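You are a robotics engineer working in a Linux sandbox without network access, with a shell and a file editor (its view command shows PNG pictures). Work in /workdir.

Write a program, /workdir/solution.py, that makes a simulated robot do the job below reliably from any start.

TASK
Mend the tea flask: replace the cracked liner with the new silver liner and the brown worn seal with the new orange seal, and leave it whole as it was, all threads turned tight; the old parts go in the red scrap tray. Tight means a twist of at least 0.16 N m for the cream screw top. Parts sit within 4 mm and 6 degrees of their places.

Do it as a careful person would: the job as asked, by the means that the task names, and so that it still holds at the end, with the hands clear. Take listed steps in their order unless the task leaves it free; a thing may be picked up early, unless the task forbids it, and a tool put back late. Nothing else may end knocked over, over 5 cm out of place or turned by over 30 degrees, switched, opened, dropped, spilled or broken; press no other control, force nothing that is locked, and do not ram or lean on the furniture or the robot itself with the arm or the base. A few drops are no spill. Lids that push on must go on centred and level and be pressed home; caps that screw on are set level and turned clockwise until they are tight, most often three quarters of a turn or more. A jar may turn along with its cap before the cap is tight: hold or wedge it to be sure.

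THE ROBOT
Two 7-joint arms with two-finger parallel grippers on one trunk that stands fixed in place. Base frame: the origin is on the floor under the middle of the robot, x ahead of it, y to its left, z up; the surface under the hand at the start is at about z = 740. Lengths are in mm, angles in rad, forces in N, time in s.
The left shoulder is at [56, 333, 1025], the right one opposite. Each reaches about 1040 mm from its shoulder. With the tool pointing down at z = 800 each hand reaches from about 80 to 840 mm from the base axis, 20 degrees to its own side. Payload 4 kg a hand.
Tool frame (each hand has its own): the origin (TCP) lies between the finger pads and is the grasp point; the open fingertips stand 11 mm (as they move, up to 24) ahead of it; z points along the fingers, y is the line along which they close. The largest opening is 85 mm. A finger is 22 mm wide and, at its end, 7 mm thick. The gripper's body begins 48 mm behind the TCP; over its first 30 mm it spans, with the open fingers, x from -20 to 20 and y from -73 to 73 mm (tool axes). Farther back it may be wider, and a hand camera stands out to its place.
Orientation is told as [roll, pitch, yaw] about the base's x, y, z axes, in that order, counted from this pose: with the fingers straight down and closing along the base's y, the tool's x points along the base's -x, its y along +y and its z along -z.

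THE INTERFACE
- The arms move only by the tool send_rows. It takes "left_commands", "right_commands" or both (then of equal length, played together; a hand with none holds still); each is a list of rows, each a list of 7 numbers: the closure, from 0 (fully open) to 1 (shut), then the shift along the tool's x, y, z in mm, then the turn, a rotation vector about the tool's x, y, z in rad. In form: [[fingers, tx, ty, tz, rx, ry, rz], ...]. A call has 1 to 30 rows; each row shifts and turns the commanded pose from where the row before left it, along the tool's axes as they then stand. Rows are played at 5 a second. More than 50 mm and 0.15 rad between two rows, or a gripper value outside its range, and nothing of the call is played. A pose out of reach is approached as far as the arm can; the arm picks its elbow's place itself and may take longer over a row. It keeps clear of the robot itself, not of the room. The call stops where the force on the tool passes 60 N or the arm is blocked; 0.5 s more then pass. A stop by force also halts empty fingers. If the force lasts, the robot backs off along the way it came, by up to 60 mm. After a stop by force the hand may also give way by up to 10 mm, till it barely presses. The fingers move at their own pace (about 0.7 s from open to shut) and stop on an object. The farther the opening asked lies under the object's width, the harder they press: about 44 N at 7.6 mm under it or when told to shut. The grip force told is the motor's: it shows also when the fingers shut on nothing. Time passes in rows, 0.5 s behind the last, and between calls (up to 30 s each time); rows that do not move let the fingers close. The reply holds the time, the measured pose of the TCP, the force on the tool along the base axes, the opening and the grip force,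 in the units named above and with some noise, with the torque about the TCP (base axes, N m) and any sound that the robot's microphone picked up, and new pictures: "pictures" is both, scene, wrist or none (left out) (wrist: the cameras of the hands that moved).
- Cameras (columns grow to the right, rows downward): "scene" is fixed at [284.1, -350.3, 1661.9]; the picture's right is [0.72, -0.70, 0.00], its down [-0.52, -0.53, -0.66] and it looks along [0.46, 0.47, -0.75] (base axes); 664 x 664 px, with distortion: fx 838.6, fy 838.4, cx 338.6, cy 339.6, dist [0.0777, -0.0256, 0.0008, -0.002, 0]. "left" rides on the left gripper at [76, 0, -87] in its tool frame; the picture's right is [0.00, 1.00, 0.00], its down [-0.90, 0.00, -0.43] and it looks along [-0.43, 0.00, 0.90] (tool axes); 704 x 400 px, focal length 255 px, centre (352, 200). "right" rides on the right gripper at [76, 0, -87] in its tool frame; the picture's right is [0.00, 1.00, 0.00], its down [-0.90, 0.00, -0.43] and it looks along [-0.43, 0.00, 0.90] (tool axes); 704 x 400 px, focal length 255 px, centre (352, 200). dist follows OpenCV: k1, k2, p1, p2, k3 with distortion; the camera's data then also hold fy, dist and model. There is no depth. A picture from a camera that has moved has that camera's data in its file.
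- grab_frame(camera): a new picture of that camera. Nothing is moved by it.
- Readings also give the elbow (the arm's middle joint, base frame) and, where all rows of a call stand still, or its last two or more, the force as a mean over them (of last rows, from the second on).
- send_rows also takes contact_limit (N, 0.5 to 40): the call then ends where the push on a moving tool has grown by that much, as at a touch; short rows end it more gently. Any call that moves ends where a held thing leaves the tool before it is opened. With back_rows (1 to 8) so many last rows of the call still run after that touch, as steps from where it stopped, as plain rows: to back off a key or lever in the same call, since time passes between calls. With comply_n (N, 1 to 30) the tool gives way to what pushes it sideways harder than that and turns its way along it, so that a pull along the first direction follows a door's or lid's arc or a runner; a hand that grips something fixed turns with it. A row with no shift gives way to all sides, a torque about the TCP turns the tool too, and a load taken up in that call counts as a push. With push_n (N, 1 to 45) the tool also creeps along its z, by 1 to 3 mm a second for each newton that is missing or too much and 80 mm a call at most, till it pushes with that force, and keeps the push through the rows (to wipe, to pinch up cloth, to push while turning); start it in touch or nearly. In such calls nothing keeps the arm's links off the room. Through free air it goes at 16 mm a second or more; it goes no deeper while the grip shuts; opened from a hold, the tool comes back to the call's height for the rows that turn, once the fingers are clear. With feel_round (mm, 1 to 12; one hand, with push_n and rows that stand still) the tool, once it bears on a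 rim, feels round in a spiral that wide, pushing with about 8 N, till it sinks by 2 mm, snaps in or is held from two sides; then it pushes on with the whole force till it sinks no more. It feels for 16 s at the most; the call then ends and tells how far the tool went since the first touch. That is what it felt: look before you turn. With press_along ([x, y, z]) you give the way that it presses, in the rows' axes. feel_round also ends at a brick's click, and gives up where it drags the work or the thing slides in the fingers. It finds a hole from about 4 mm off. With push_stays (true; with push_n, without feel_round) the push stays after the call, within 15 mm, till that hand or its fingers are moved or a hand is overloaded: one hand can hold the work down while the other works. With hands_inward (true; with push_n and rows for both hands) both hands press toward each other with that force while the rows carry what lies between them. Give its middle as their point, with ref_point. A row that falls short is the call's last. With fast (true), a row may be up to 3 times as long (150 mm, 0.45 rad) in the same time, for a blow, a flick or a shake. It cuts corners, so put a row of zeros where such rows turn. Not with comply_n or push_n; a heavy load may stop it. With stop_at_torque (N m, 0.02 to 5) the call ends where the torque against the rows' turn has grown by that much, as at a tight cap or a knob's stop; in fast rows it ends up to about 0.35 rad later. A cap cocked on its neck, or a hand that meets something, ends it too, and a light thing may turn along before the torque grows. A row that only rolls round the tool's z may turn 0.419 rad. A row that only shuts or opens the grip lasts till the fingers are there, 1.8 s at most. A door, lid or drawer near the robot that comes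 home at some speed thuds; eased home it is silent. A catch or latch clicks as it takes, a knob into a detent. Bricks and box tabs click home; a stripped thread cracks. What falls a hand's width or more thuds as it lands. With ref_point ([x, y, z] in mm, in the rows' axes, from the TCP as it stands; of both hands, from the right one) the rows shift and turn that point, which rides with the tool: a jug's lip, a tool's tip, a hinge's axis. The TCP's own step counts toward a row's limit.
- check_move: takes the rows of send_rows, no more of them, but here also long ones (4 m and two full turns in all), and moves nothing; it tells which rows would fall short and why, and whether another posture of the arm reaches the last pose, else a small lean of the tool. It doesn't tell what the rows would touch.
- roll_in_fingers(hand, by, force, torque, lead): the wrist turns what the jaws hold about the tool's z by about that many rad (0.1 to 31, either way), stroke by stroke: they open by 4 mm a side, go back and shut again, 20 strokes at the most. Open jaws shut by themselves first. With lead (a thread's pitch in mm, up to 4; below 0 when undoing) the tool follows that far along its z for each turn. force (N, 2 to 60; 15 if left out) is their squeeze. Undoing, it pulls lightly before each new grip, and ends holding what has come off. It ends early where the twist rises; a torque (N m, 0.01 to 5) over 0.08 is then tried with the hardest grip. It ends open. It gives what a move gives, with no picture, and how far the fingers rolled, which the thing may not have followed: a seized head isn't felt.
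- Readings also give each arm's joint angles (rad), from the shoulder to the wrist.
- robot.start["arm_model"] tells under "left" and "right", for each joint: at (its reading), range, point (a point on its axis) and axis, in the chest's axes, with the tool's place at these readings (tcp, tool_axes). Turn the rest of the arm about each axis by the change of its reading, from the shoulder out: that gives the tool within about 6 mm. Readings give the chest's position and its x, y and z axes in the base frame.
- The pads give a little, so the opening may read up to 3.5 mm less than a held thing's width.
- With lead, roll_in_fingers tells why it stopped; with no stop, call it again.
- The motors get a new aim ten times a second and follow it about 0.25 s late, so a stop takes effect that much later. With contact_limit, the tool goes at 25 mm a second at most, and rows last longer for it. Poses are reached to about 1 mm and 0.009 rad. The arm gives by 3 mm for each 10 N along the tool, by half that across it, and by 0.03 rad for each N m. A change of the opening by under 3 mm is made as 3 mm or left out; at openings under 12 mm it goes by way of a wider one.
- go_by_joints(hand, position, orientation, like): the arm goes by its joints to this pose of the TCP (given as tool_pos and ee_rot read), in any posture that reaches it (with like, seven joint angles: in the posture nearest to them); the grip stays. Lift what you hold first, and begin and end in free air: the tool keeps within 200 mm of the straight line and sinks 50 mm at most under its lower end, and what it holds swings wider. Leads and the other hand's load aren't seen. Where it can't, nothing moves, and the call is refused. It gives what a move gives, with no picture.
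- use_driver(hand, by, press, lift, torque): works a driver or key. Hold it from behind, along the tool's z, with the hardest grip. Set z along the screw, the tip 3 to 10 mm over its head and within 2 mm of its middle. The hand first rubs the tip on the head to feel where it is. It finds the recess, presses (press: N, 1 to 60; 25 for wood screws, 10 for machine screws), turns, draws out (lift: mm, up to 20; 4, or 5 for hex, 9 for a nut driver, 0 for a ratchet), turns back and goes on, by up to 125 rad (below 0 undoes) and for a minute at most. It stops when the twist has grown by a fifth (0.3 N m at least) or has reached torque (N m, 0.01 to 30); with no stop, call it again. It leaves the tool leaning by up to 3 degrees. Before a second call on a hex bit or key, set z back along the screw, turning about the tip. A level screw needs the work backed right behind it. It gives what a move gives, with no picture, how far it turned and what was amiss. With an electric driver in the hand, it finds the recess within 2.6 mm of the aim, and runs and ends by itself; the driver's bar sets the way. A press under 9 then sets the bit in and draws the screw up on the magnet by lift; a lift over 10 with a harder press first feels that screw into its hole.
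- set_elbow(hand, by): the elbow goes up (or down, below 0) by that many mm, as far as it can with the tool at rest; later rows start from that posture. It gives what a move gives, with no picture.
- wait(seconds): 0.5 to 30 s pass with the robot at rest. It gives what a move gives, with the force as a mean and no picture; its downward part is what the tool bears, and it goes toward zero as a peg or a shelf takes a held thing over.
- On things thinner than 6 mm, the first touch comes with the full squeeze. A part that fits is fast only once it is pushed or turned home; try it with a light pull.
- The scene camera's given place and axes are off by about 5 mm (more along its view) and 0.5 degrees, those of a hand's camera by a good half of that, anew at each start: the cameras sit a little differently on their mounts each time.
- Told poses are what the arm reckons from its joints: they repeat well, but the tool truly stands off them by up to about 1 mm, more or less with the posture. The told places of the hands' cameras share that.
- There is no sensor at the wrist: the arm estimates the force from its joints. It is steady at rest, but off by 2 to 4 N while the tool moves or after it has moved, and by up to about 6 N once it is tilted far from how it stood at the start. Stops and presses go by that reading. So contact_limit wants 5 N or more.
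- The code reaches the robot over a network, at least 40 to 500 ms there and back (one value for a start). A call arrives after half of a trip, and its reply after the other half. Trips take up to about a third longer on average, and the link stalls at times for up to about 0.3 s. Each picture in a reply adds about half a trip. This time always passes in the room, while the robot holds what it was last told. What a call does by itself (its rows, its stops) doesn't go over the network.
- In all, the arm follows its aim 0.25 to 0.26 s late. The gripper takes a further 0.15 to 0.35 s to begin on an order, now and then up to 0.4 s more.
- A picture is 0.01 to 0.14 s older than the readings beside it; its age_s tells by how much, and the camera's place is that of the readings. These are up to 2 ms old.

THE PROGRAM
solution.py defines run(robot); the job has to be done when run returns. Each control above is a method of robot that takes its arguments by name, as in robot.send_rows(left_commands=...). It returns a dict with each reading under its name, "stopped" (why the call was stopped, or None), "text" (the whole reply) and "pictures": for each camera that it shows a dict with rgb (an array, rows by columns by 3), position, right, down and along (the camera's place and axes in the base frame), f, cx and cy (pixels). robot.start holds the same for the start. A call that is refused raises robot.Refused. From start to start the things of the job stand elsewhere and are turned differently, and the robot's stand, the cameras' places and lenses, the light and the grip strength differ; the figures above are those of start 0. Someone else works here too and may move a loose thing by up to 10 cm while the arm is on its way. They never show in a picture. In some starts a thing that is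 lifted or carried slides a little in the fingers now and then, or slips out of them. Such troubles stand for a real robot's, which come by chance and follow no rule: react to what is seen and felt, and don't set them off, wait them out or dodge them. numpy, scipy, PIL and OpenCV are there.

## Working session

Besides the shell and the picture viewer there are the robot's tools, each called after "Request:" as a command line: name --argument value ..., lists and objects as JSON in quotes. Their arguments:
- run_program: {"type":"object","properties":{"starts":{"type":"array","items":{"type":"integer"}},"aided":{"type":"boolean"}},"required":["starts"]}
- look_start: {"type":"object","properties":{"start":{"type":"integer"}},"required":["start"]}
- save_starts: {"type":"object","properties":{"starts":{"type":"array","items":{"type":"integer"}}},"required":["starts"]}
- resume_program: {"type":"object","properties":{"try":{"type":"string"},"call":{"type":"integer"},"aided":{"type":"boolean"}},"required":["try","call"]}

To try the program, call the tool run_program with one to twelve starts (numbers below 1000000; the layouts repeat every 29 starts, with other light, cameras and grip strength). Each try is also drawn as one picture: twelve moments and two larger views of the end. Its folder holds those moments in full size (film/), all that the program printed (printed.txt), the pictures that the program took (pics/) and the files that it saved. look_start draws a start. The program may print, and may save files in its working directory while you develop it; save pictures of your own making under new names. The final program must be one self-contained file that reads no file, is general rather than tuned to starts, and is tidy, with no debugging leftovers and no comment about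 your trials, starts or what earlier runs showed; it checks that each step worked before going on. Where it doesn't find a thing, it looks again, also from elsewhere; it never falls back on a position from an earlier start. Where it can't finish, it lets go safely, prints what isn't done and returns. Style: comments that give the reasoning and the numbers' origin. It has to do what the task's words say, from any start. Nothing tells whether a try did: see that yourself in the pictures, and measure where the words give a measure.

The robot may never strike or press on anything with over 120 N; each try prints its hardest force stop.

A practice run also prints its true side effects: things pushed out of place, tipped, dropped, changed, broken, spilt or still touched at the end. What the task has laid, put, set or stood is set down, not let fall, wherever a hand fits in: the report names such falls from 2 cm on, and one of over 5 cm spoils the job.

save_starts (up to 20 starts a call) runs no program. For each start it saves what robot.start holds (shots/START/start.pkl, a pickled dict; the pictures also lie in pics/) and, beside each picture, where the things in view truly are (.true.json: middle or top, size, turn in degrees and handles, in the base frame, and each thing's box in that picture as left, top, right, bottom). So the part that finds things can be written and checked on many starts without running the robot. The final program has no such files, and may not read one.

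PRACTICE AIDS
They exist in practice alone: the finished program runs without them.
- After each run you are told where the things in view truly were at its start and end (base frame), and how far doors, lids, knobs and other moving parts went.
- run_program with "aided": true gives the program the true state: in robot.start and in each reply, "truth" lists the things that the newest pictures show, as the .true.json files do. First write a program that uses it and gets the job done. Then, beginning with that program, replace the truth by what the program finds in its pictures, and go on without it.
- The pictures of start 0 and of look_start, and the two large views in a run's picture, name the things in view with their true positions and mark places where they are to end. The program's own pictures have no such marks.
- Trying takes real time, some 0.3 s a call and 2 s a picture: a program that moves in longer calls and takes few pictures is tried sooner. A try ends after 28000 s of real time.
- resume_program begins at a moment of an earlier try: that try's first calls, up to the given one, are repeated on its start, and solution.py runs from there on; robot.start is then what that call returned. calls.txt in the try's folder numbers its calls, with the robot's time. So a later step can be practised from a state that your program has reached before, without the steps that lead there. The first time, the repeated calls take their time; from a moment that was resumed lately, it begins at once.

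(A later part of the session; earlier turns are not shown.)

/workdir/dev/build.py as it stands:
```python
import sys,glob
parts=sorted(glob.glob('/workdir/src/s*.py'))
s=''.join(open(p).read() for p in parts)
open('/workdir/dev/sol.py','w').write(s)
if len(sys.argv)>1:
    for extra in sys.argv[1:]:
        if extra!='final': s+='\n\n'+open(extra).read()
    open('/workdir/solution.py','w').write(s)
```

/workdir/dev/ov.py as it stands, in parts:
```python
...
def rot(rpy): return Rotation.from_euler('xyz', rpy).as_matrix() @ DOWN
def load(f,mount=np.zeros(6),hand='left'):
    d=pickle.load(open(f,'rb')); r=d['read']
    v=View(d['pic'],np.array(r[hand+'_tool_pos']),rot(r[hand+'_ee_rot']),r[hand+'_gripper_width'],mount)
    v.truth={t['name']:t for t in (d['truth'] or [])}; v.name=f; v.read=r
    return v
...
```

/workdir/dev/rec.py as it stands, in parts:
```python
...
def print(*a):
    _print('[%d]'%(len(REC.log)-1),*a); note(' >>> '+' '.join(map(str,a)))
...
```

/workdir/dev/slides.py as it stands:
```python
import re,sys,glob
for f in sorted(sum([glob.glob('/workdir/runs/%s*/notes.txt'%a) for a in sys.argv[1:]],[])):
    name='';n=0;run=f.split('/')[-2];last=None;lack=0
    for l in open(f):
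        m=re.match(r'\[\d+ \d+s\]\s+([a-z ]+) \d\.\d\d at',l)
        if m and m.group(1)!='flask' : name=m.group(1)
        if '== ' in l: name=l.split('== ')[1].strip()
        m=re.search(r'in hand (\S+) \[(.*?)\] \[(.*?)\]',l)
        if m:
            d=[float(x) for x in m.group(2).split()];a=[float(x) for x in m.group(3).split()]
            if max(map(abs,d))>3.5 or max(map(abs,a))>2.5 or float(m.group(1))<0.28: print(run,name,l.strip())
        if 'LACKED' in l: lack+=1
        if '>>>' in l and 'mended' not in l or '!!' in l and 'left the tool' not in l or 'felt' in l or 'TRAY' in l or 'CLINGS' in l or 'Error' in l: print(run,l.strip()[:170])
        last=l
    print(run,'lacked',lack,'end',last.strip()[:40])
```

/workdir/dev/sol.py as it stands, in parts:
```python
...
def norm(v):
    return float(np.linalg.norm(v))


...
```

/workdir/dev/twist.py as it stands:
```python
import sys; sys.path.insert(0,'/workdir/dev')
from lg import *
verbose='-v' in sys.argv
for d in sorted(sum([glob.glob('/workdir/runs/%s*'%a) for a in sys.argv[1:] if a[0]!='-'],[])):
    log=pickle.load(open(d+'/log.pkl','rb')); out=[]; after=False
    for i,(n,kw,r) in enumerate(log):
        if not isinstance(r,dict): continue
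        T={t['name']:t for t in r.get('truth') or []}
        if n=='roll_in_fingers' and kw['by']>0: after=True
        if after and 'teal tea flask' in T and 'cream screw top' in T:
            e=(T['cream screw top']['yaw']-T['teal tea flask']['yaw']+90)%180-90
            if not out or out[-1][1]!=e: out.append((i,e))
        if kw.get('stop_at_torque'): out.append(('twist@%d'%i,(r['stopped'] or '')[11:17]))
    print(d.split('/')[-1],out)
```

```bash
cd /workdir; python3 dev/build.py dev/rec.py; ls runs | tail -2
```

```text
034_start6
035_start7
```

Request:
run_program --starts '[16,17,18,19,20,21,22,23,24,25,26,27]' --aided true

```text
start 16: the program ran to its end; ended at 615 s after 261 calls; force stops 0; side effects: none; picture: runs/036_start16/film.png
truly, at the start (base frame, mm): teal tea flask middle [708.0, 126.0, 811.0], turned -96.0 degrees; new silver liner middle [640.0, 293.0, 829.0], turned 72.0 degrees; new orange seal middle [738.0, 274.0, 756.0], turned -63.0 degrees; teal flask cup middle [710.0, 150.0, 947.0], turned -96.0 degrees; cream screw top middle [710.0, 150.0, 903.0], turned -96.0 degrees; scrap top [705.0, -103.0, 753.0], turned -90.0 degrees; red scrap tray middle [705.0, -103.0, 764.0], turned -90.0 degrees
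truly, at the end (base frame, mm): teal tea flask middle [709.0, 126.0, 811.0], turned -96.0 degrees; teal flask cup middle [713.0, 149.0, 947.0], turned -84.0 degrees; cream screw top middle [712.0, 150.0, 903.0], turned 87.0 degrees; cracked liner middle [653.0, -89.0, 833.0], turned -96.0 degrees; brown worn seal middle [744.0, -94.0, 760.0], turned -91.0 degrees; scrap top [705.0, -104.0, 753.0], turned -90.0 degrees; grey painted board middle [705.0, 202.0, 744.0], turned -90.0 degrees; red scrap tray middle [705.0, -104.0, 764.0], turned -90.0 degrees
[241] Trying again: stopped in row 5 (left hand): the held thing left the tool; the commanded pose is now the measured one
[259] The flask is mended.

start 17: the program ran to its end; ended at 527 s after 234 calls; force stops 0; side effects: none; picture: runs/036_start17/film.png
truly, at the start (base frame, mm): teal tea flask middle [683.0, 232.0, 811.0], turned -91.0 degrees; new silver liner middle [605.0, 419.0, 829.0], turned -79.0 degrees; new orange seal middle [729.0, 422.0, 756.0], turned 25.0 degrees; teal flask cup middle [683.0, 256.0, 947.0], turned -91.0 degrees; cream screw top middle [683.0, 256.0, 903.0], turned -91.0 degrees; scrap top [646.0, -91.0, 753.0], turned -91.0 degrees
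truly, at the end (base frame, mm): teal tea flask middle [683.0, 233.0, 811.0], turned -91.0 degrees; teal flask cup middle [684.0, 258.0, 947.0], turned -91.0 degrees; cream screw top middle [684.0, 257.0, 903.0], turned 88.0 degrees; cracked liner middle [590.0, -107.0, 833.0], turned -95.0 degrees; brown worn seal middle [656.0, -74.0, 760.0], turned -155.0 degrees; scrap top [647.0, -92.0, 753.0], turned -91.0 degrees; grey painted board middle [649.0, 213.0, 744.0], turned -91.0 degrees; flask leaflet middle [888.0, 491.0, 873.0], turned -91.0 degrees
[232] The flask is mended.

start 18: the program ran to its end; ended at 582 s after 233 calls; force stops 0; side effects: none; picture: runs/036_start18/film.png
truly, at the start (base frame, mm): teal tea flask middle [613.0, 306.0, 811.0], turned -48.0 degrees; new silver liner middle [716.0, 576.0, 829.0], turned -6.0 degrees; new orange seal middle [604.0, 608.0, 756.0], turned -164.0 degrees; teal flask cup middle [597.0, 324.0, 947.0], turned -48.0 degrees; cream screw top middle [597.0, 324.0, 903.0], turned -48.0 degrees; scrap top [677.0, -89.0, 753.0], turned -89.0 degrees
truly, at the end (base frame, mm): teal tea flask middle [613.0, 306.0, 811.0], turned -49.0 degrees; teal flask cup middle [597.0, 324.0, 947.0], turned -48.0 degrees; cream screw top middle [597.0, 325.0, 903.0], turned 130.0 degrees; cracked liner middle [684.0, -71.0, 833.0], turned -90.0 degrees; brown worn seal middle [621.0, -110.0, 760.0], turned 176.0 degrees; scrap top [678.0, -90.0, 753.0], turned -89.0 degrees; grey painted board middle [674.0, 216.0, 744.0], turned -89.0 degrees; flask leaflet middle [908.0, 498.0, 873.0], turned -89.0 degrees
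[231] The flask is mended.

start 19: the program ran to its end; ended at 615 s after 272 calls; force stops 0; side effects: none; picture: runs/036_start19/film.png
truly, at the start (base frame, mm): teal tea flask middle [688.0, 123.0, 811.0], turned -109.0 degrees; new silver liner middle [688.0, 292.0, 829.0], turned 40.0 degrees; new orange seal middle [546.0, 501.0, 756.0], turned -167.0 degrees; teal flask cup middle [695.0, 146.0, 947.0], turned -109.0 degrees; cream screw top middle [695.0, 146.0, 903.0], turned -109.0 degrees; scrap top [693.0, -80.0, 753.0], turned -87.0 degrees
truly, at the end (base frame, mm): teal tea flask middle [688.0, 122.0, 811.0], turned -112.0 degrees; teal flask cup middle [698.0, 144.0, 947.0], turned -110.0 degrees; cream screw top middle [697.0, 145.0, 903.0], turned 68.0 degrees; cracked liner middle [640.0, -62.0, 833.0], turned -94.0 degrees; brown worn seal middle [730.0, -60.0, 760.0], turned -69.0 degrees; scrap top [694.0, -81.0, 753.0], turned -87.0 degrees; grey painted board middle [678.0, 224.0, 744.0], turned -87.0 degrees; red scrap tray middle [694.0, -81.0, 764.0], turned -87.0 degrees
[270] The flask is mended.

start 20: the program ran to its end; ended at 532 s after 231 calls; force stops 0; side effects: none; picture: runs/036_start20/film.png
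truly, at the start (base frame, mm): teal tea flask middle [683.0, 247.0, 811.0], turned -53.0 degrees; new silver liner middle [639.0, 512.0, 829.0], turned -62.0 degrees; new orange seal middle [647.0, 383.0, 756.0], turned -100.0 degrees; teal flask cup middle [669.0, 266.0, 947.0], turned -53.0 degrees; cream screw top middle [669.0, 266.0, 903.0], turned -53.0 degrees; scrap top [655.0, -85.0, 753.0], turned -90.0 degrees
truly, at the end (base frame, mm): teal tea flask middle [683.0, 246.0, 811.0], turned -54.0 degrees; teal flask cup middle [671.0, 265.0, 947.0], turned -54.0 degrees; cream screw top middle [669.0, 266.0, 903.0], turned 125.0 degrees; cracked liner middle [600.0, -106.0, 833.0], turned -95.0 degrees; brown worn seal middle [655.0, -71.0, 760.0], turned -156.0 degrees; scrap top [656.0, -86.0, 753.0], turned -90.0 degrees; grey painted board middle [655.0, 220.0, 744.0], turned -90.0 degrees; flask leaflet middle [891.0, 500.0, 873.0], turned -90.0 degrees
[229] The flask is mended.

start 21: the program ran to its end; ended at 561 s after 254 calls; force stops 0; side effects: none; picture: runs/036_start21/film.png
truly, at the start (base frame, mm): teal tea flask middle [575.0, 36.0, 811.0], turned -106.0 degrees; new silver liner middle [705.0, 423.0, 829.0], turned -55.0 degrees; new orange seal middle [664.0, 260.0, 756.0], turned -93.0 degrees; teal flask cup middle [581.0, 59.0, 947.0], turned -106.0 degrees; cream screw top middle [581.0, 59.0, 903.0], turned -106.0 degrees; scrap top [627.0, -220.0, 753.0], turned -91.0 degrees; red scrap tray middle [627.0, -220.0, 764.0], turned -91.0 degrees
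truly, at the end (base frame, mm): teal tea flask middle [574.0, 36.0, 811.0], turned -107.0 degrees; teal flask cup middle [582.0, 59.0, 947.0], turned -106.0 degrees; cream screw top middle [581.0, 59.0, 903.0], turned 73.0 degrees; cracked liner middle [575.0, -199.0, 833.0], turned -99.0 degrees; brown worn seal middle [667.0, -203.0, 760.0], turned -124.0 degrees; scrap top [628.0, -220.0, 753.0], turned -91.0 degrees; grey painted board middle [635.0, 85.0, 744.0], turned -91.0 degrees; red scrap tray middle [628.0, -220.0, 764.0], turned -91.0 degrees
[252] The flask is mended.

start 22: the program ran to its end; ended at 589 s after 268 calls; force stops 0; side effects: none; picture: runs/036_start22/film.png
truly, at the start (base frame, mm): teal tea flask middle [689.0, 274.0, 811.0], turned -68.0 degrees; new silver liner middle [784.0, 482.0, 829.0], turned 150.0 degrees; new orange seal middle [609.0, 462.0, 756.0], turned 117.0 degrees; teal flask cup middle [680.0, 296.0, 947.0], turned -68.0 degrees; cream screw top middle [680.0, 296.0, 903.0], turned -68.0 degrees; scrap top [746.0, -95.0, 753.0], turned -89.0 degrees
truly, at the end (base frame, mm): teal tea flask middle [691.0, 274.0, 811.0], turned -66.0 degrees; teal flask cup middle [683.0, 296.0, 947.0], turned -67.0 degrees; cream screw top middle [681.0, 296.0, 903.0], turned 112.0 degrees; cracked liner middle [696.0, -79.0, 833.0], turned -97.0 degrees; brown worn seal middle [788.0, -77.0, 760.0], turned -84.0 degrees; scrap top [747.0, -95.0, 753.0], turned -89.0 degrees; grey painted board middle [741.0, 210.0, 744.0], turned -89.0 degrees; flask leaflet middle [972.0, 494.0, 873.0], turned -89.0 degrees
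[112] Trying again: stopped in row 26 (left hand): the held thing left the tool; the commanded pose is now the measured one
[266] The flask is mended.

start 23: the program ran to its end; ended at 589 s after 259 calls; force stops 0; side effects: none; picture: runs/036_start23/film.png
truly, at the start (base frame, mm): teal tea flask middle [558.0, 185.0, 811.0], turned -123.0 degrees; new silver liner middle [620.0, 379.0, 829.0], turned -141.0 degrees; new orange seal middle [438.0, 383.0, 756.0], turned 70.0 degrees; teal flask cup middle [571.0, 205.0, 947.0], turned -123.0 degrees; cream screw top middle [571.0, 205.0, 903.0], turned -123.0 degrees; scrap top [573.0, -255.0, 753.0], turned -90.0 degrees
truly, at the end (base frame, mm): teal tea flask middle [558.0, 185.0, 811.0], turned -124.0 degrees; teal flask cup middle [573.0, 205.0, 947.0], turned -123.0 degrees; cream screw top middle [571.0, 205.0, 903.0], turned 59.0 degrees; cracked liner middle [516.0, -243.0, 833.0], turned -94.0 degrees; brown worn seal middle [606.0, -241.0, 760.0], turned -91.0 degrees; scrap top [573.0, -256.0, 753.0], turned -90.0 degrees; flask leaflet middle [809.0, 330.0, 873.0], turned -90.0 degrees; grey painted board middle [573.0, 50.0, 744.0], turned -90.0 degrees; red scrap tray middle [573.0, -256.0, 764.0], turned -90.0 degrees
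[257] The flask is mended.

start 24: the program ran to its end; ended at 531 s after 232 calls; force stops 0; side effects: none; picture: runs/036_start24/film.png
truly, at the start (base frame, mm): teal tea flask middle [651.0, 303.0, 811.0], turned -108.0 degrees; new silver liner middle [732.0, 557.0, 829.0], turned 82.0 degrees; new orange seal middle [558.0, 439.0, 756.0], turned -100.0 degrees; teal flask cup middle [659.0, 326.0, 947.0], turned -108.0 degrees; cream screw top middle [659.0, 327.0, 903.0], turned -108.0 degrees; scrap top [629.0, -87.0, 753.0], turned -96.0 degrees
truly, at the end (base frame, mm): teal tea flask middle [651.0, 302.0, 811.0], turned -107.0 degrees; teal flask cup middle [659.0, 326.0, 947.0], turned -107.0 degrees; cream screw top middle [658.0, 325.0, 903.0], turned 73.0 degrees; cracked liner middle [576.0, -61.0, 833.0], turned -91.0 degrees; brown worn seal middle [658.0, -70.0, 760.0], turned -155.0 degrees; scrap top [630.0, -88.0, 753.0], turned -96.0 degrees; grey painted board middle [659.0, 217.0, 744.0], turned -96.0 degrees; flask leaflet middle [922.0, 472.0, 873.0], turned -96.0 degrees
[230] The flask is mended.

start 25: the program ran to its end; ended at 518 s after 231 calls; force stops 0; side effects: none; picture: runs/036_start25/film.png
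truly, at the start (base frame, mm): teal tea flask middle [695.0, 323.0, 811.0], turned -60.0 degrees; new silver liner middle [743.0, 529.0, 829.0], turned 172.0 degrees; new orange seal middle [584.0, 523.0, 756.0], turned -92.0 degrees; teal flask cup middle [683.0, 344.0, 947.0], turned -60.0 degrees; cream screw top middle [683.0, 344.0, 903.0], turned -60.0 degrees; scrap top [678.0, -85.0, 753.0], turned -93.0 degrees
truly, at the end (base frame, mm): teal tea flask middle [693.0, 322.0, 811.0], turned -63.0 degrees; teal flask cup middle [683.0, 343.0, 947.0], turned -56.0 degrees; cream screw top middle [682.0, 343.0, 903.0], turned 117.0 degrees; cracked liner middle [689.0, -67.0, 833.0], turned -94.0 degrees; brown worn seal middle [626.0, -101.0, 760.0], turned 172.0 degrees; scrap top [678.0, -85.0, 753.0], turned -93.0 degrees; grey painted board middle [694.0, 220.0, 744.0], turned -93.0 degrees; flask leaflet middle [945.0, 487.0, 873.0], turned -93.0 degrees
[229] The flask is mended.

start 26: the program ran to its end; ended at 573 s after 249 calls; force stops 0; side effects: none; picture: runs/036_start26/film.png
truly, at the start (base frame, mm): teal tea flask middle [616.0, 297.0, 811.0], turned -101.0 degrees; new silver liner middle [568.0, 477.0, 829.0], turned -147.0 degrees; new orange seal middle [727.0, 619.0, 756.0], turned 82.0 degrees; teal flask cup middle [621.0, 321.0, 947.0], turned -101.0 degrees; cream screw top middle [621.0, 321.0, 903.0], turned -101.0 degrees; scrap top [668.0, -86.0, 753.0], turned -88.0 degrees
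truly, at the end (base frame, mm): teal tea flask middle [615.0, 298.0, 811.0], turned -104.0 degrees; teal flask cup middle [621.0, 321.0, 947.0], turned -102.0 degrees; cream screw top middle [620.0, 321.0, 903.0], turned 75.0 degrees; cracked liner middle [721.0, -99.0, 833.0], turned -89.0 degrees; brown worn seal middle [661.0, -68.0, 760.0], turned -137.0 degrees; scrap top [668.0, -86.0, 753.0], turned -88.0 degrees; grey painted board middle [659.0, 219.0, 744.0], turned -88.0 degrees; flask leaflet middle [888.0, 505.0, 873.0], turned -88.0 degrees
[247] The flask is mended.

start 27: the program ran to its end; ended at 663 s after 401 calls; force stops 0; side effects: none; picture: runs/036_start27/film.png
truly, at the start (base frame, mm): teal tea flask middle [663.0, 265.0, 811.0], turned -64.0 degrees; new silver liner middle [677.0, 586.0, 829.0], turned -152.0 degrees; new orange seal middle [562.0, 452.0, 756.0], turned 4.0 degrees; teal flask cup middle [652.0, 287.0, 947.0], turned -64.0 degrees; cream screw top middle [652.0, 287.0, 903.0], turned -64.0 degrees; scrap top [719.0, -51.0, 753.0], turned -88.0 degrees
truly, at the end (base frame, mm): teal tea flask middle [480.0, 58.0, 802.0], turned -90.0 degrees; new silver liner middle [482.0, 84.0, 826.0], turned 157.0 degrees; black collar middle [483.0, 85.0, 879.0], turned -91.0 degrees; new orange seal middle [477.0, 67.0, 901.0], turned -38.0 degrees; teal flask cup middle [481.0, 276.0, 763.0], turned -84.0 degrees; cream screw top middle [432.0, 526.0, 782.0], turned 148.0 degrees; black stopper middle [432.0, 526.0, 822.0], turned 148.0 degrees; cracked liner middle [665.0, -33.0, 833.0], turned -90.0 degrees; brown worn seal middle [756.0, -31.0, 760.0], turned -86.0 degrees; scrap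 top [720.0, -51.0, 753.0], turned -88.0 degrees; red scrap tray middle [720.0, -51.0, 764.0], turned -88.0 degrees; grey painted board middle [706.0, 254.0, 744.0], turned -88.0 degrees
[195] Trying again: stopped in row 1 (left hand): the held thing left the tool; the commanded pose is now the measured one
[240] Trying again: the hand can't get around the new seal
[279] Trying again: the hand can't get around the new seal
[318] Trying again: the hand can't get around the new seal
[357] Trying again: the hand can't get around the new seal
[396] Giving up: the hand can't get around the new seal. Not done: fit the new seal, screw the top on tight, let the flask go, stand the flask back, put the cup on.
```

```bash
cd /workdir; python3 dev/slides.py 036; python3 dev/twist.py 036 | cut -c1-110
```

```text
036_start16 [241 580s] >>> Trying again: stopped in row 5 (left hand): the held thing left the tool; the commanded pose is now the measured one
036_start16 lacked 0 end [259 611s] >>> The flask is mended.
036_start17 lacked 0 end [232 524s] >>> The flask is mended.
036_start18 lacked 0 end [231 578s] >>> The flask is mended.
036_start19 [82 225s]   CLINGS
036_start19 [94 240s]   CLINGS
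036_start19 lacked 0 end [270 612s] >>> The flask is mended.
036_start20 lacked 0 end [229 529s] >>> The flask is mended.
036_start21 lacked 0 end [252 558s] >>> The flask is mended.
036_start22 [112 265s] >>> Trying again: stopped in row 26 (left hand): the held thing left the tool; the commanded pose is now the measured one
036_start22 [179 391s]   felt round [-4.7  1.2  2.7] stopped in row 3 (left hand): it sank and bears again, or is held from two sides; the commanded pose is now the measured one
036_start22 lacked 0 end [266 586s] >>> The flask is mended.
036_start23 [82 225s]   CLINGS
036_start23 cup [249 571s]   in hand 0.72 [ 3.  -0.1 -1.3] [-5.5 -0. ]
036_start23 lacked 0 end [257 586s] >>> The flask is mended.
036_start24 new liner [121 283s]   in hand 0.61 [ 5.2  0.  -4. ] [-2.5 -0. ]
036_start24 lacked 0 end [230 528s] >>> The flask is mended.
036_start25 new liner [120 280s]   in hand 0.57 [ 3.7 -0.1 -4.9] [-2.2 -0. ]
036_start25 new liner [122 286s]   in hand 0.59 [ 1.2  0.3 -1. ] [-2.7  0. ]
036_start25 lacked 0 end [229 516s] >>> The flask is mended.
036_start26 new liner [120 294s]   in hand 0.44 [ 6.1 -0.1 -2.9] [-10.4   0. ]
036_start26 lacked 0 end [247 570s] >>> The flask is mended.
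036_start27 new liner [136 309s]   in hand 0.64 [ 7.8 -0.5 -5.6] [-7.4  0.2]
036_start27 [180 403s]   felt round [ 1.2 -3.   6.6] None
036_start27 [195 421s] >>> Trying again: stopped in row 1 (left hand): the held thing left the tool; the commanded pose is now the measured one
036_start27 [240 476s] >>> Trying again: the hand can't get around the new seal
036_start27 [279 520s] >>> Trying again: the hand can't get around the new seal
036_start27 [318 565s] >>> Trying again: the hand can't get around the new seal
036_start27 [357 609s] >>> Trying again: the hand can't get around the new seal
036_start27 [396 652s] >>> Giving up: the hand can't get around the new seal. Not done: fit the new seal, screw the top on tight, let the flask go, stand the flask back, put the cup 
036_start27 lacked 0 end [396 652s] >>> Giving up: the hand can't
036_start16 [(209, 4.0), ('twist@211', 'row 3 '), (212, 4.0), (226, 3.0)]
036_start17 [(193, 1.0), (195, 0.0), ('twist@195', 'row 4 '), (196, 0.0), (212, -1.0)]
036_start18 [(192, 0.0), (194, -1.0), ('twist@194', 'row 3 '), (195, -1.0)]
036_start19 [(231, 0.0), ('twist@233', 'row 4 '), (234, 0.0)]
036_start20 [(190, 0.0), (192, -1.0), ('twist@192', 'row 5 '), (193, -1.0)]
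036_start21 [(213, 1.0), (215, 0.0), ('twist@215', 'row 4 '), (216, 0.0), (232, -1.0), (235, 0.0)]
036_start22 [(227, -1.0), ('twist@229', 'row 3 '), (230, -1.0), (247, -2.0)]
036_start23 [(218, 3.0), ('twist@220', 'row 3 '), (221, 3.0)]
036_start24 [(191, 1.0), (193, 0.0), ('twist@193', 'row 3 '), (194, 0.0)]
036_start25 [(190, 0.0), (192, -1.0), ('twist@192', 'row 5 '), (193, -1.0), (209, 0.0)]
036_start26 [(208, -1.0), ('twist@210', 'row 4 '), (211, -2.0), (214, -1.0)]
036_start27 []
```

```bash
cd /workdir; sed -n '/put the collar back/,$p' runs/036_start27/notes.txt | sed -n '7,42p' | cut -c1-130; python3 dev/tr.py 036_start27 176 204 | sed 's/ q .*[0-9] / /' | cut -c1-125; cat > dev/tt.py <<'E'
import sys; sys.path.insert(0,'/workdir/dev')
from lg import *
log=pickle.load(open(glob.glob('/workdir/runs/%s'%sys.argv[1])[0]+'/log.pkl','rb')); a,b=int(sys.argv[3]),int(sys.argv[4]); last={}
for i,(n,kw,r) in list(enumerate(log))[a:b+1]:
    if isinstance(r,dict):
        for t in r.get('truth') or []:
            v=(t['centre'],t.get('tilt'))
            if any(k in t['name'] for k in sys.argv[2].split(',')) and last.get(t['name'])!=v: last[t['name']]=v; print(i,t['name'][-12:],*v,end=' | ')
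print()
E
python3 dev/tt.py 036_start27 orange,silver,collar 160 204; python3 dev/lg.py 036_start27 176 184 186 198 >/dev/null
```

```text
[162 361s]   landed True [ 0.8 -0.5 -0.7]
[165 364s]   flask 0.71 at [479.8  81.  740.3] [ 0. -0.  1.]
[165 364s]   collar 0.59 at [481.1  80.4 865.7] [-0. -0.  1.]
[165 364s]   off [ 1.3 -0.9  0.4] lean 1.1
[166 364s]   mouth [ 2.2 -0.8  8.3]
[166 364s]== fit the new seal
[166 364s]   off [  83.4  372.7 -155.7] lean 11.9
[169 370s]   new seal 0.94 at [560.9 451.9 747.6] [ 0. -0.  1.]
[172 375s]   width 13.6
[174 376s]   in hand 0.73 [-1.1  0.2 -0.7] [2.2 0.2]
[176 381s]   in hand 0.76 [-1.2  0.1 -0.6] [2.1 0.5]
[179 386s]   landed True [-0.  -0.3  9.2]
[180 403s]   felt round [ 1.2 -3.   6.6] None
[184 407s]   flask 0.64 at [480.1  81.5 739.5] [0. 0. 1.]
[184 407s]   new seal 0.86 at [483.3  76.4 902.5] [ 0.  -0.1  1. ]
[184 407s]   off [ 3.4 -6.1  6.9] lean 8.4
[186 409s]   flask 0.63 at [480.2  81.2 739.5] [0. 0. 1.]
[186 409s]   new seal 0.86 at [483.7  75.4 903.1] [ 0.  -0.1  1. ]
[189 414s]   width 0.0
[192 416s]   flask 0.65 at [480.   81.7 739.5] [0. 0. 1.]
[192 416s]   new seal 0.84 at [480.8  79.9 901.3] [-0.2 -0.2  1. ]
[195 421s]   !! stopped in row 1 (left hand): the held thing left the tool; the commanded pose is now the measured one
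[195 421s] >>> Trying again: stopped in row 1 (left hand): the held thing left the tool; the commanded pose is now the measured on
[197 425s]   off [-0.2 -3.   5.6] lean 13.1
[200 428s]   flask 0.66 at [480.2  82.6 740. ] [-0.  0.  1.]
[200 428s]   new seal 0.83 at [479.3  82.  901.9] [-0.1 -0.2  1. ]
[203 433s]   width 0.0
[206 436s]   flask 0.54 at [480.3  81.6 740. ] [-0.  0.  1.]
[206 436s]   new seal 0.51 at [478.5  79.9 901.2] [0. 0. 1.]
[212 443s]   flask 0.57 at [481.   84.9 740. ] [0. 0. 1.]
[212 443s]   new seal 0.51 at [480.6  76.6 902.5] [ 0.1 -0.   1. ]
[218 450s]   flask 0.56 at [480.8  85.2 739.6] [0. 0. 1.]
[218 450s]   new seal 0.46 at [480.1  76.7 901.2] [0. 0. 1.]
[224 457s]   flask 0.57 at [480.1  85.2 739.6] [0. 0. 1.]
[224 457s]   new seal 0.46 at [480.5  76.2 901.9] [0. 0. 1.]
[230 464s]   flask 0.56 at [480.1  85.8 739.5] [0. 0. 1.]
176 grab_frame
177 383s rows left=2 [473.8  63.7 962.3] f-0.54 t-0.00 w 13.6 F [-1.3  3.6 -0.2] 
178 385s rows left=12 contact_limit=6.0 [473.5  63.6 935.5] f-0.54 t-0.00 w 13.3 F [0.7 0.3 0.4] (left hand): the force 
179 386s rows left=12 contact_limit=6.0 [473.4  63.6 935.3] f-0.54 t-0.00 w 13.3 F [0.4 1.6 1.1] (left hand): the force 
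180 403s rows left=3 push_n=8 feel_round=4 [474.6  60.9 932.7] f-0.51 t-0.01 w 13.6 F [0.1 1.9 8. ] 
181 404s rows left=2 [474.8  60.4 932. ] f-0.51 t-0.01 w 13.6 F [-1.8  0.7 11.8] 
182 406s rows left=1 [474.1  60.9 932. ] f-0.51 t-0.01 w 24.5 F [ 2.5  0.1 -0.7] 
183 407s rows left=5 [474.4  61.  969.4] f-0.51 t-0.01 w 24.5 F [ 0.6 -1.4 -0.3] 
184 grab_frame
185 409s rows left=4 [475.2  55.8 978.4] f-0.54 t-0.00 w 24.5 F [1.3 0.6 0.9] 
186 grab_frame
187 411s rows left=2 [474.6  56.5 958.5] f-0.54 t0.00 w 24.5 F [ 1.7  0.5 -1.3] 
188 412s rows left=6 contact_limit=6.0 [475.6  54.8 933.9] f-0.54 t0.00 w 24.5 F [-2.3  0.5 -0.2] 
189 414s rows left=1 [475.4  54.7 934. ] f-0.54 t0.00 w 0.0 F [0.3 0.9 2. ] 
190 415s rows left=1 [475.3  54.3 934.8] f-0.54 t0.00 w 24.5 F [-0.4 -0.8  1.9] 
191 416s rows left=5 [475.4  56.7 978.1] f-0.54 t-0.01 w 24.0 F [-0.2  0.7  0.8] 
192 grab_frame
193 418s rows left=2 [466.4  58.6 958.7] f-0.54 t0.00 w 24.0 F [ 0.  -0.5  2.3] 
194 420s rows left=7 contact_limit=6.0 [466.7  59.  931.6] f-0.54 t-0.00 w 24.0 F [-0.7  0.6 -1.3] 
195 421s rows left=1 [466.9  58.6 932.1] f-0.54 t-0.00 w 0.0 F [-2.8  0.   1.2] (left hand): the held t
196 423s rows left=1 [467.   58.1 933. ] f-0.54 t-0.00 w 10.0 F [-0.5 -0.6  2.7] 
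197 425s rows left=8 [ 467.1   58.2 1059.1] f-0.54 t-0.00 w 10.0 F [-2.   1.2 -2.3] 
198 426s rows left=1 [ 467.1   58.1 1059. ] f-0.54 t-0.00 w 24.0 F [-1.9  1.2 -2.3] 
199 428s rows left=6 [466.5  58.6 978.3] f-0.54 t0.00 w 24.0 F [-1.7  1.7  3.1] 
200 grab_frame
201 430s rows left=2 [465.5  60.4 959.3] f-0.53 t0.00 w 24.0 F [ 0.   1.  -1.9] 
202 432s rows left=7 contact_limit=6.0 [466.2  60.3 932.4] f-0.54 t-0.00 w 24.0 F [-0.5  1.3 -0.1] 
203 433s rows left=1 [466.1  60.3 932.3] f-0.54 t-0.00 w 0.0 F [ 0.5  1.1 -0.1] 
204 435s rows left=1 [466.2  60.4 932.4] f-0.54 t-0.00 w 24.0 F [-1.   0.4  1.4] 
160 silver liner [481.0, 81.0, 826.0] 0 | 160 black collar [480.0, 81.0, 883.0] 6 | 160  orange seal [562.0, 452.0, 756.0] 0 | Traceback (most recent call last):
  File "/workdir/dev/tt.py", line 7, in <module>
    v=(t['centre'],t.get('tilt'))
       ~^^^^^^^^^^
KeyError: 'centre'
```

```bash
cd /workdir; sed -i "s/v=(t\['centre'\]/v=(t.get('centre')/" dev/tt.py; python3 dev/tt.py 036_start27 orange,silver,collar 162 204; cat dev/lg.py | head -50; python3 dev/lg.py 036_start27 166 176 184 200 >/dev/null
```

```text
162 silver liner [481.0, 81.0, 826.0] 0 | 162 black collar [482.0, 80.0, 879.0] 0 | 162  orange seal [562.0, 452.0, 756.0] 0 | 163 black collar [481.0, 80.0, 879.0] 0 | 164 silver liner [481.0, 82.0, 826.0] 0 | 168 silver liner [481.0, 81.0, 826.0] 0 | 172 silver liner [481.0, 82.0, 826.0] 0 | 172  orange seal [562.0, 452.0, 756.0] 1 | 173  orange seal [562.0, 452.0, 777.0] 2 | 174  orange seal [562.0, 452.0, 776.0] 2 | 175  orange seal [482.0, 80.0, 940.0] 1 | 177  orange seal [484.0, 80.0, 941.0] 1 | 178  orange seal [483.0, 79.0, 913.0] 1 | 179 black collar [481.0, 81.0, 879.0] 0 | 180 silver liner [481.0, 81.0, 826.0] 0 | 180 black collar [483.0, 82.0, 879.0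] 0 | 180  orange seal [484.0, 77.0, 912.0] 5 | 181 silver liner [482.0, 81.0, 826.0] 0 | 181 black collar [482.0, 82.0, 879.0] 0 | 181  orange seal [484.0, 77.0, 912.0] 7 | 182 silver liner [481.0, 81.0, 826.0] 0 | 182  orange seal [482.0, 77.0, 908.0] 16 | 188  orange seal [482.0, 77.0, 908.0] 19 | 189 black collar [480.0, 82.0, 879.0] 0 | 189  orange seal [477.0, 78.0, 909.0] 23 | 190 silver liner [482.0, 84.0, 827.0] 2 | 190 black collar [482.0, 84.0, 879.0] 0 | 190  orange seal [481.0, 83.0, 908.0] 14 | 191 silver liner [481.0, 82.0, 826.0] 0 | 191 black collar [481.0, 82.0, 879.0] 0 | 191  orange seal [479.0, 80.0, 907.0] 13 | 193 black collar [481.0, 81.0, 879.0] 0 | 195 silver liner [480.0, 85.0, 826.0] 0 | 195 black collar [480.0, 84.0, 879.0] 0 | 195  orange seal [478.0, 81.0, 910.0] 25 | 196 silver liner [481.0, 85.0, 826.0] 0 | 196  orange seal [479.0, 82.0, 908.0] 17 | 197 silver liner [480.0, 85.0, 826.0] 0 | 197  orange seal [478.0, 82.0, 908.0] 17 | 198  orange seal [478.0, 82.0, 908.0] 16 | 202  orange seal [479.0, 81.0, 908.0] 16 | 203 silver liner [481.0, 84.0, 826.0] 0 | 203 black collar [482.0, 84.0, 879.0] 0 | 203  orange seal [473.0, 67.0, 901.0] 49 | 204 silver liner [482.0, 84.0, 826.0] 0 | 204 black collar [482.0, 85.0, 879.0] 0 | 204  orange seal [475.0, 71.0, 911.0] 9 | 
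import sys; sys.path.insert(0,'/workdir/dev')
from ov import *
def loadlog(run):
    d=glob.glob('/workdir/runs/%s'%run)[0] if '/' not in run else run
    log=pickle.load(open(d+'/log.pkl','rb'))
    for n,kw,r in log:
        if isinstance(r,dict):
            for k,v in (r.get('pictures') or {}).items():
                v['rgb']=cv2.imdecode(v['rgb'],cv2.IMREAD_UNCHANGED)
    return log
def shots(log,hand='left'):
    out=[];last={};truth={}
    for i,(n,kw,r) in enumerate(log):
        if not isinstance(r,dict): continue
        if hand+'_tool_pos' in r: last=r
        for t in r.get('truth') or []: truth[t['name']]=t
        if hand in (r.get('pictures') or {}):
            out.append((r['pictures'][hand],np.array(last[hand+'_tool_pos']),rot(last[hand+'_ee_rot']),last[hand+'_gripper_width'],i,dict(truth),last))
    return out
def views(log,mount=None,only=None):
    S=shots(log); out=[]
    if mount is None: mount=np.median([find_mount(*s[:3]) for s in S[1:4]],0)
    for k,(pic,p,A,w,i,truth,last) in enumerate(S):
        if only is not None and i not in only: continue
        v=View(pic,mount).without(p+gripper_blocks(w)@A.T); v.call=i; v.truth=truth; v.read=last; v.p=p; v.A=A; v.mount=mount; out.append(v)
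    return out
def alltruth(log):
    T={}
    for n,_,r in log:
        if isinstance(r,dict):
            for t in r.get('truth') or []: T.setdefault(t['name'],t)
    return T
if __name__=='__main__':
    S=shots(loadlog(sys.argv[1])); print([s[4] for s in S])
    sel=[int(a) for a in sys.argv[2:]]
    sheet([label(s[0]['rgb'].copy(),'call %d'%s[4]) for s in S if s[4] in sel],2)
```

View /tmp/m.png

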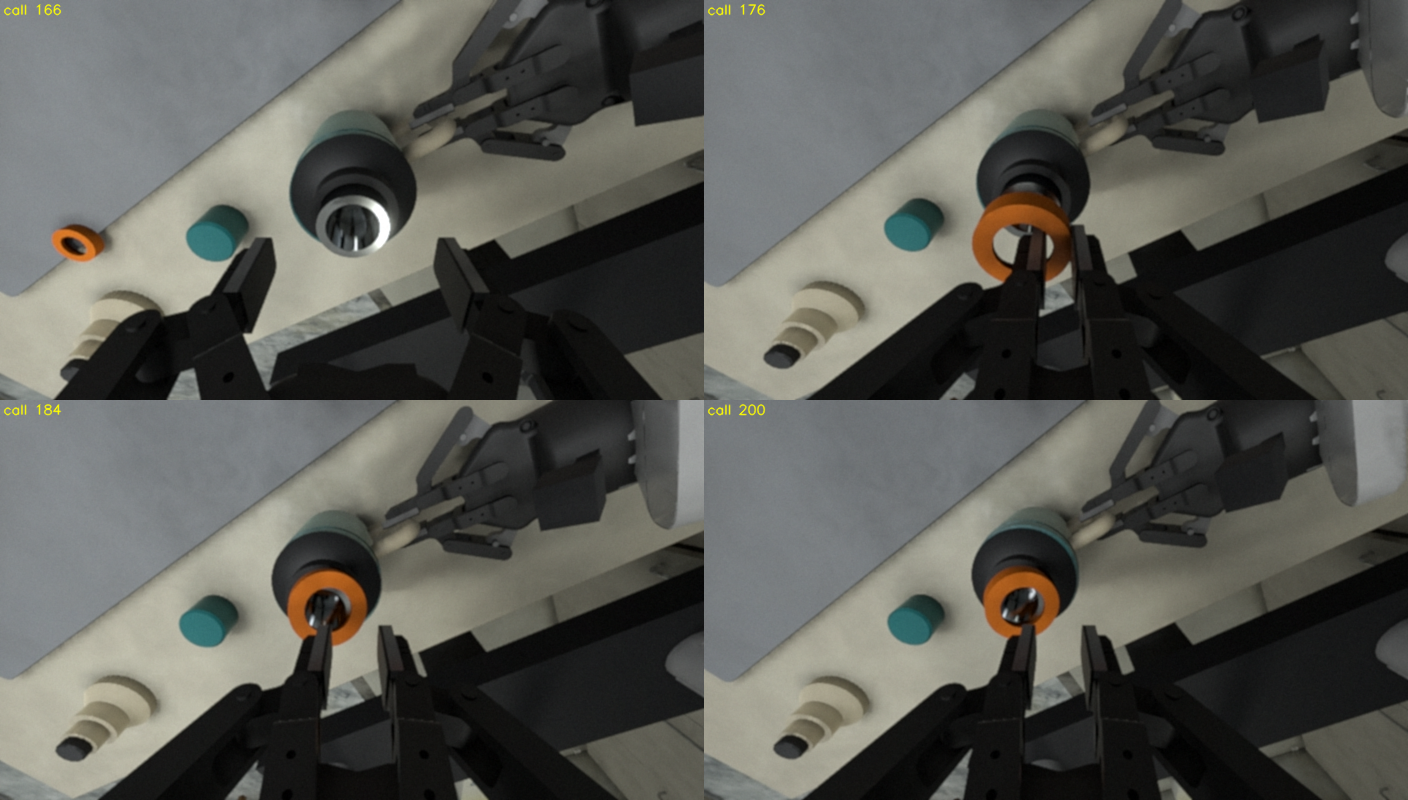

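```bash
cd /workdir; cat > dev/sealstat.py <<'E'
import sys,re; sys.path.insert(0,'/workdir/dev')
from lg import *
np.set_printoptions(precision=1,suppress=True,sign=' ')
f=lambda s:np.array([float(x) for x in s.split()])
rows=[]
for d in sorted(sum([glob.glob('/workdir/runs/%s*'%a) for a in sys.argv[1:]],[])):
    txt=open(d+'/notes.txt').read()
    if 'fit the new seal' not in txt: continue
    log=pickle.load(open(d+'/log.pkl','rb'))
    pre,post=txt.split('== fit the new seal',1)
    mouth=f(re.findall(r'mouth \[(.*?)\]',pre)[-1]); fl=f(re.findall(r'flask \S+ at \[(.*?)\]',pre)[-1]); mouth=mouth+fl
    ls=[(int(a),f(b)) for a,b in re.findall(r'\[(\d+) \d+s\]   landed \w+ \[(.*?)\]',post.split('==')[0])]
    for c,land in ls:
        T={}
        if log[c][2]['left_tool_pos'][2]<900: continue
        k=c
        while 'contact_limit' in log[k][1]: k-=1
        for n,kw,r in log[:k+1]:
            for t in r.get('truth') or []: T[t['name']]=t
        r=log[k+1][2]; A=rot(r['left_ee_rot']); p=np.array(r['left_tool_pos']); T2={t['name']:t for t in r['truth']}
        S=np.array(T2['new orange seal']['centre']); L=np.array(T['new silver liner']['centre'])
        loc=lambda v:(v@A)[:2]
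        aimed=mouth-(p-land)
        row=np.r_[loc(S-L),loc(mouth-L),mouth[2]-746,loc(S-p),loc(aimed*(1,1,0)),land[2]]; rows.append(row)
        print(d[-7:],'seal-liner',row[:2],'mouth err',row[2:5],'seal-tcp',row[5:7],'believed',row[7:9],'land',land[2]); break
print(np.mean(rows,0)); print(np.std(rows,0))
E
python3 dev/sealstat.py 033 034 036
```

```text
_start1 seal-liner [-0.5  4.3] mouth err [ 0.3  4.4  1. ] seal-tcp [ -0.8 -18.4] believed [ -1.5 -18.9] land 8.3
start14 seal-liner [-0.5  0.3] mouth err [ 0.6 -0.2  2.4] seal-tcp [ -0.2 -17.7] believed [ -0.2 -17.4] land 0.6
_start7 seal-liner [ 0.6 -0.2] mouth err [ 0.3  0.5  0.7] seal-tcp [ -0.2 -19.7] believed [ -0.1 -18.5] land 4.2
_start1 seal-liner [-1.3  0. ] mouth err [ 1.8 -0.5 -0.2] seal-tcp [ -0.8 -18.2] believed [ -0.1 -18.5] land -0.1
start10 seal-liner [ 0.6 -0.4] mouth err [ 2.5 -0.3  2.7] seal-tcp [ -2.  -18.4] believed [  0.2 -18.1] land 4.6
start12 seal-liner [ 1.2 -1. ] mouth err [ 0.1  0.3  1.7] seal-tcp [ -0.4 -18.3] believed [ -0.  -18.1] land 3.7
start13 seal-liner [ 0.6  0.7] mouth err [-0.3  0.9  1. ] seal-tcp [  0.4 -18.9] believed [  0.1 -18.3] land 3.0
start15 seal-liner [ 0.9 -0.5] mouth err [ 0.4 -0.7  2.2] seal-tcp [  0.  -18.8] believed [ -0.1 -18.9] land -0.0
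_start2 seal-liner [ 1.4 -0.4] mouth err [-0.4  0.1  1.5] seal-tcp [ -0.4 -18.9] believed [ -0.7 -18.5] land 2.7
_start3 seal-liner [ 2.5  0.2] mouth err [-0.5 -0.3  1.7] seal-tcp [  0.3 -18.1] believed [  0.8 -18.6] land 3.0
_start6 seal-liner [ 0.8 -0.6] mouth err [ 1.1 -1.2  3.3] seal-tcp [ -0.6 -18. ] believed [ -0.  -18.2] land 3.4
start16 seal-liner [ 1.2  0.1] mouth err [ 0.6  0.9  1.2] seal-tcp [  0.4 -18.5] believed [  0.  -18.2] land 0.1
start17 seal-liner [ 0.6  1.2] mouth err [ 0.3 -0.3  1.6] seal-tcp [ -0.3 -17.8] believed [ -0.6 -18.5] land 0.4
start18 seal-liner [ 1.7 -0.7] mouth err [-0.1  0.2  2.4] seal-tcp [ -0.3 -19.2] believed [  0.1 -18.8] land 2.1
start19 seal-liner [ 2.4 -0. ] mouth err [ 1.   0.1  1. ] seal-tcp [  0.4 -18.8] believed [  0.6 -18.2] land 1.2
start20 seal-liner [ 2.5  0.4] mouth err [ 0.1  0.5  1.6] seal-tcp [ -0.6 -18.6] believed [  0.1 -18. ] land 3.3
start21 seal-liner [ 1.4  0.2] mouth err [ 1.   0.4  1.9] seal-tcp [  0.7 -18.2] believed [  0.5 -18.5] land 2.6
start22 seal-liner [ 1.5  0.7] mouth err [ 0.6 -0.2  2. ] seal-tcp [  0.4 -18.7] believed [  0.6 -18.2] land 4.8
start23 seal-liner [ 2.2 -0.1] mouth err [-0.6 -0.1  2. ] seal-tcp [  0.7 -18.5] believed [ -0.3 -18.4] land 0.5
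start24 seal-liner [ 2.5  1.2] mouth err [ 1.  -0.6  2.7] seal-tcp [ -0.8 -17.9] believed [ -0.4 -19.2] land 4.5
start25 seal-liner [ 1.2 -0.3] mouth err [ 0.4 -0.5  1.8] seal-tcp [ -0.7 -18.7] believed [ -1.  -18.7] land 3.4
start26 seal-liner [ 3.6  1.1] mouth err [-1.6  1.2  0.4] seal-tcp [  0.2 -18.9] believed [ -0.4 -18.7] land 0.9
start27 seal-liner [ 3.   1.2] mouth err [ 2.   1.3  2.6] seal-tcp [  0.3 -18. ] believed [ -1.1 -18.4] land 9.2
[  1.3   0.3   0.5   0.2   1.7  -0.2 -18.5  -0.1 -18.4   2.9]
[ 1.2  1.1  0.9  1.1  0.8  0.6  0.5  0.5  0.4  2.4]
```

```bash
cd /workdir; cat > dev/slips.py <<'E'
import sys; sys.path.insert(0,'/workdir/dev')
from lg import *
np.set_printoptions(precision=0,suppress=True)
for d in sorted(sum([glob.glob('/workdir/runs/%s*'%a) for a in sys.argv[1:]],[])):
    try:
        if 'left the tool' not in open(d+'/notes.txt').read(): continue
        log=pickle.load(open(d+'/log.pkl','rb'))
    except FileNotFoundError: continue
    for i,(n,kw,r) in enumerate(log):
        if isinstance(r,dict) and 'left the tool' in (r.get('stopped') or ''):
            k=i-1
            while 'left_tool_pos' not in log[k][2]: k-=1
            q=log[k][2]; p=np.array(q['left_tool_pos'])
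            ts=[t for t in q.get('truth') or [] if 'centre' in t]
            t=min(ts,key=lambda t:np.linalg.norm(np.array(t['centre'])-p)) if ts else {}
            after=[(u['centre'],u.get('tilt')) for j in range(i,min(i+5,len(log))) for u in log[j][2].get('truth') or [] if u['name']==t.get('name')]
            print(d[-11:],i,r['stopped'][11:17],'of',len(kw.get('left_commands',[])),'from',p,'to',np.array(r['left_tool_pos']),t.get('name'),t.get('centre'),'->',after[-1:], [l for l in r['text'].split('\n') if 'heard' in l])
E
python3 dev/slips.py 02 03; sed -n '/scrap the cracked/,/put the new/p' runs/036_start22/notes.txt | cut -c1-120
```

```text
/032_start9 172 row 11 of 24 from [639. 580. 799.] to [499. 326. 824.] new orange seal [632.0, 597.0, 777.0] -> [([516.0, 372.0, 754.0], 15)] []
036_start16 241 row 5  of 17 from [480. 298. 798.] to [564. 244. 824.] teal flask cup [480.0, 299.0, 782.0] -> [([497.0, 278.0, 763.0], 0)] []
036_start22 112 row 26 of 26 from [525.  87. 925.] to [512. 583. 808.] black collar [525.0, 87.0, 899.0] -> [([510.0, 580.0, 754.0], 0)] []
036_start27 195 row 1  of 1 from [467.  59. 932.] to [467.  59. 932.] new orange seal [479.0, 80.0, 907.0] -> [([478.0, 82.0, 908.0], 16)] []
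[115 270s]== scrap the cracked liner
[118 276s]   flask 0.82 at [523.7  86.9 741.1] [0. 0. 1.]
[118 276s]   cracked liner 0.83 at [524.3  86.8 748.7] [ 0. -0.  1.]
[121 282s]   width 42.0
[123 283s]   in hand 0.79 [ 1.4  0.2 -0.3] [ 1.9 -0.1]
[125 288s]   in hand 0.69 [0.  0.2 0.9] [-0.  -0.1]
[128 295s]   landed True [ 0.6 -0.6  1.7]
[131 298s]   cracked liner 0.74 at [695.8 -78.7 753.1] [ 0. -0.  1.]
[131 298s]== put the new liner in
```

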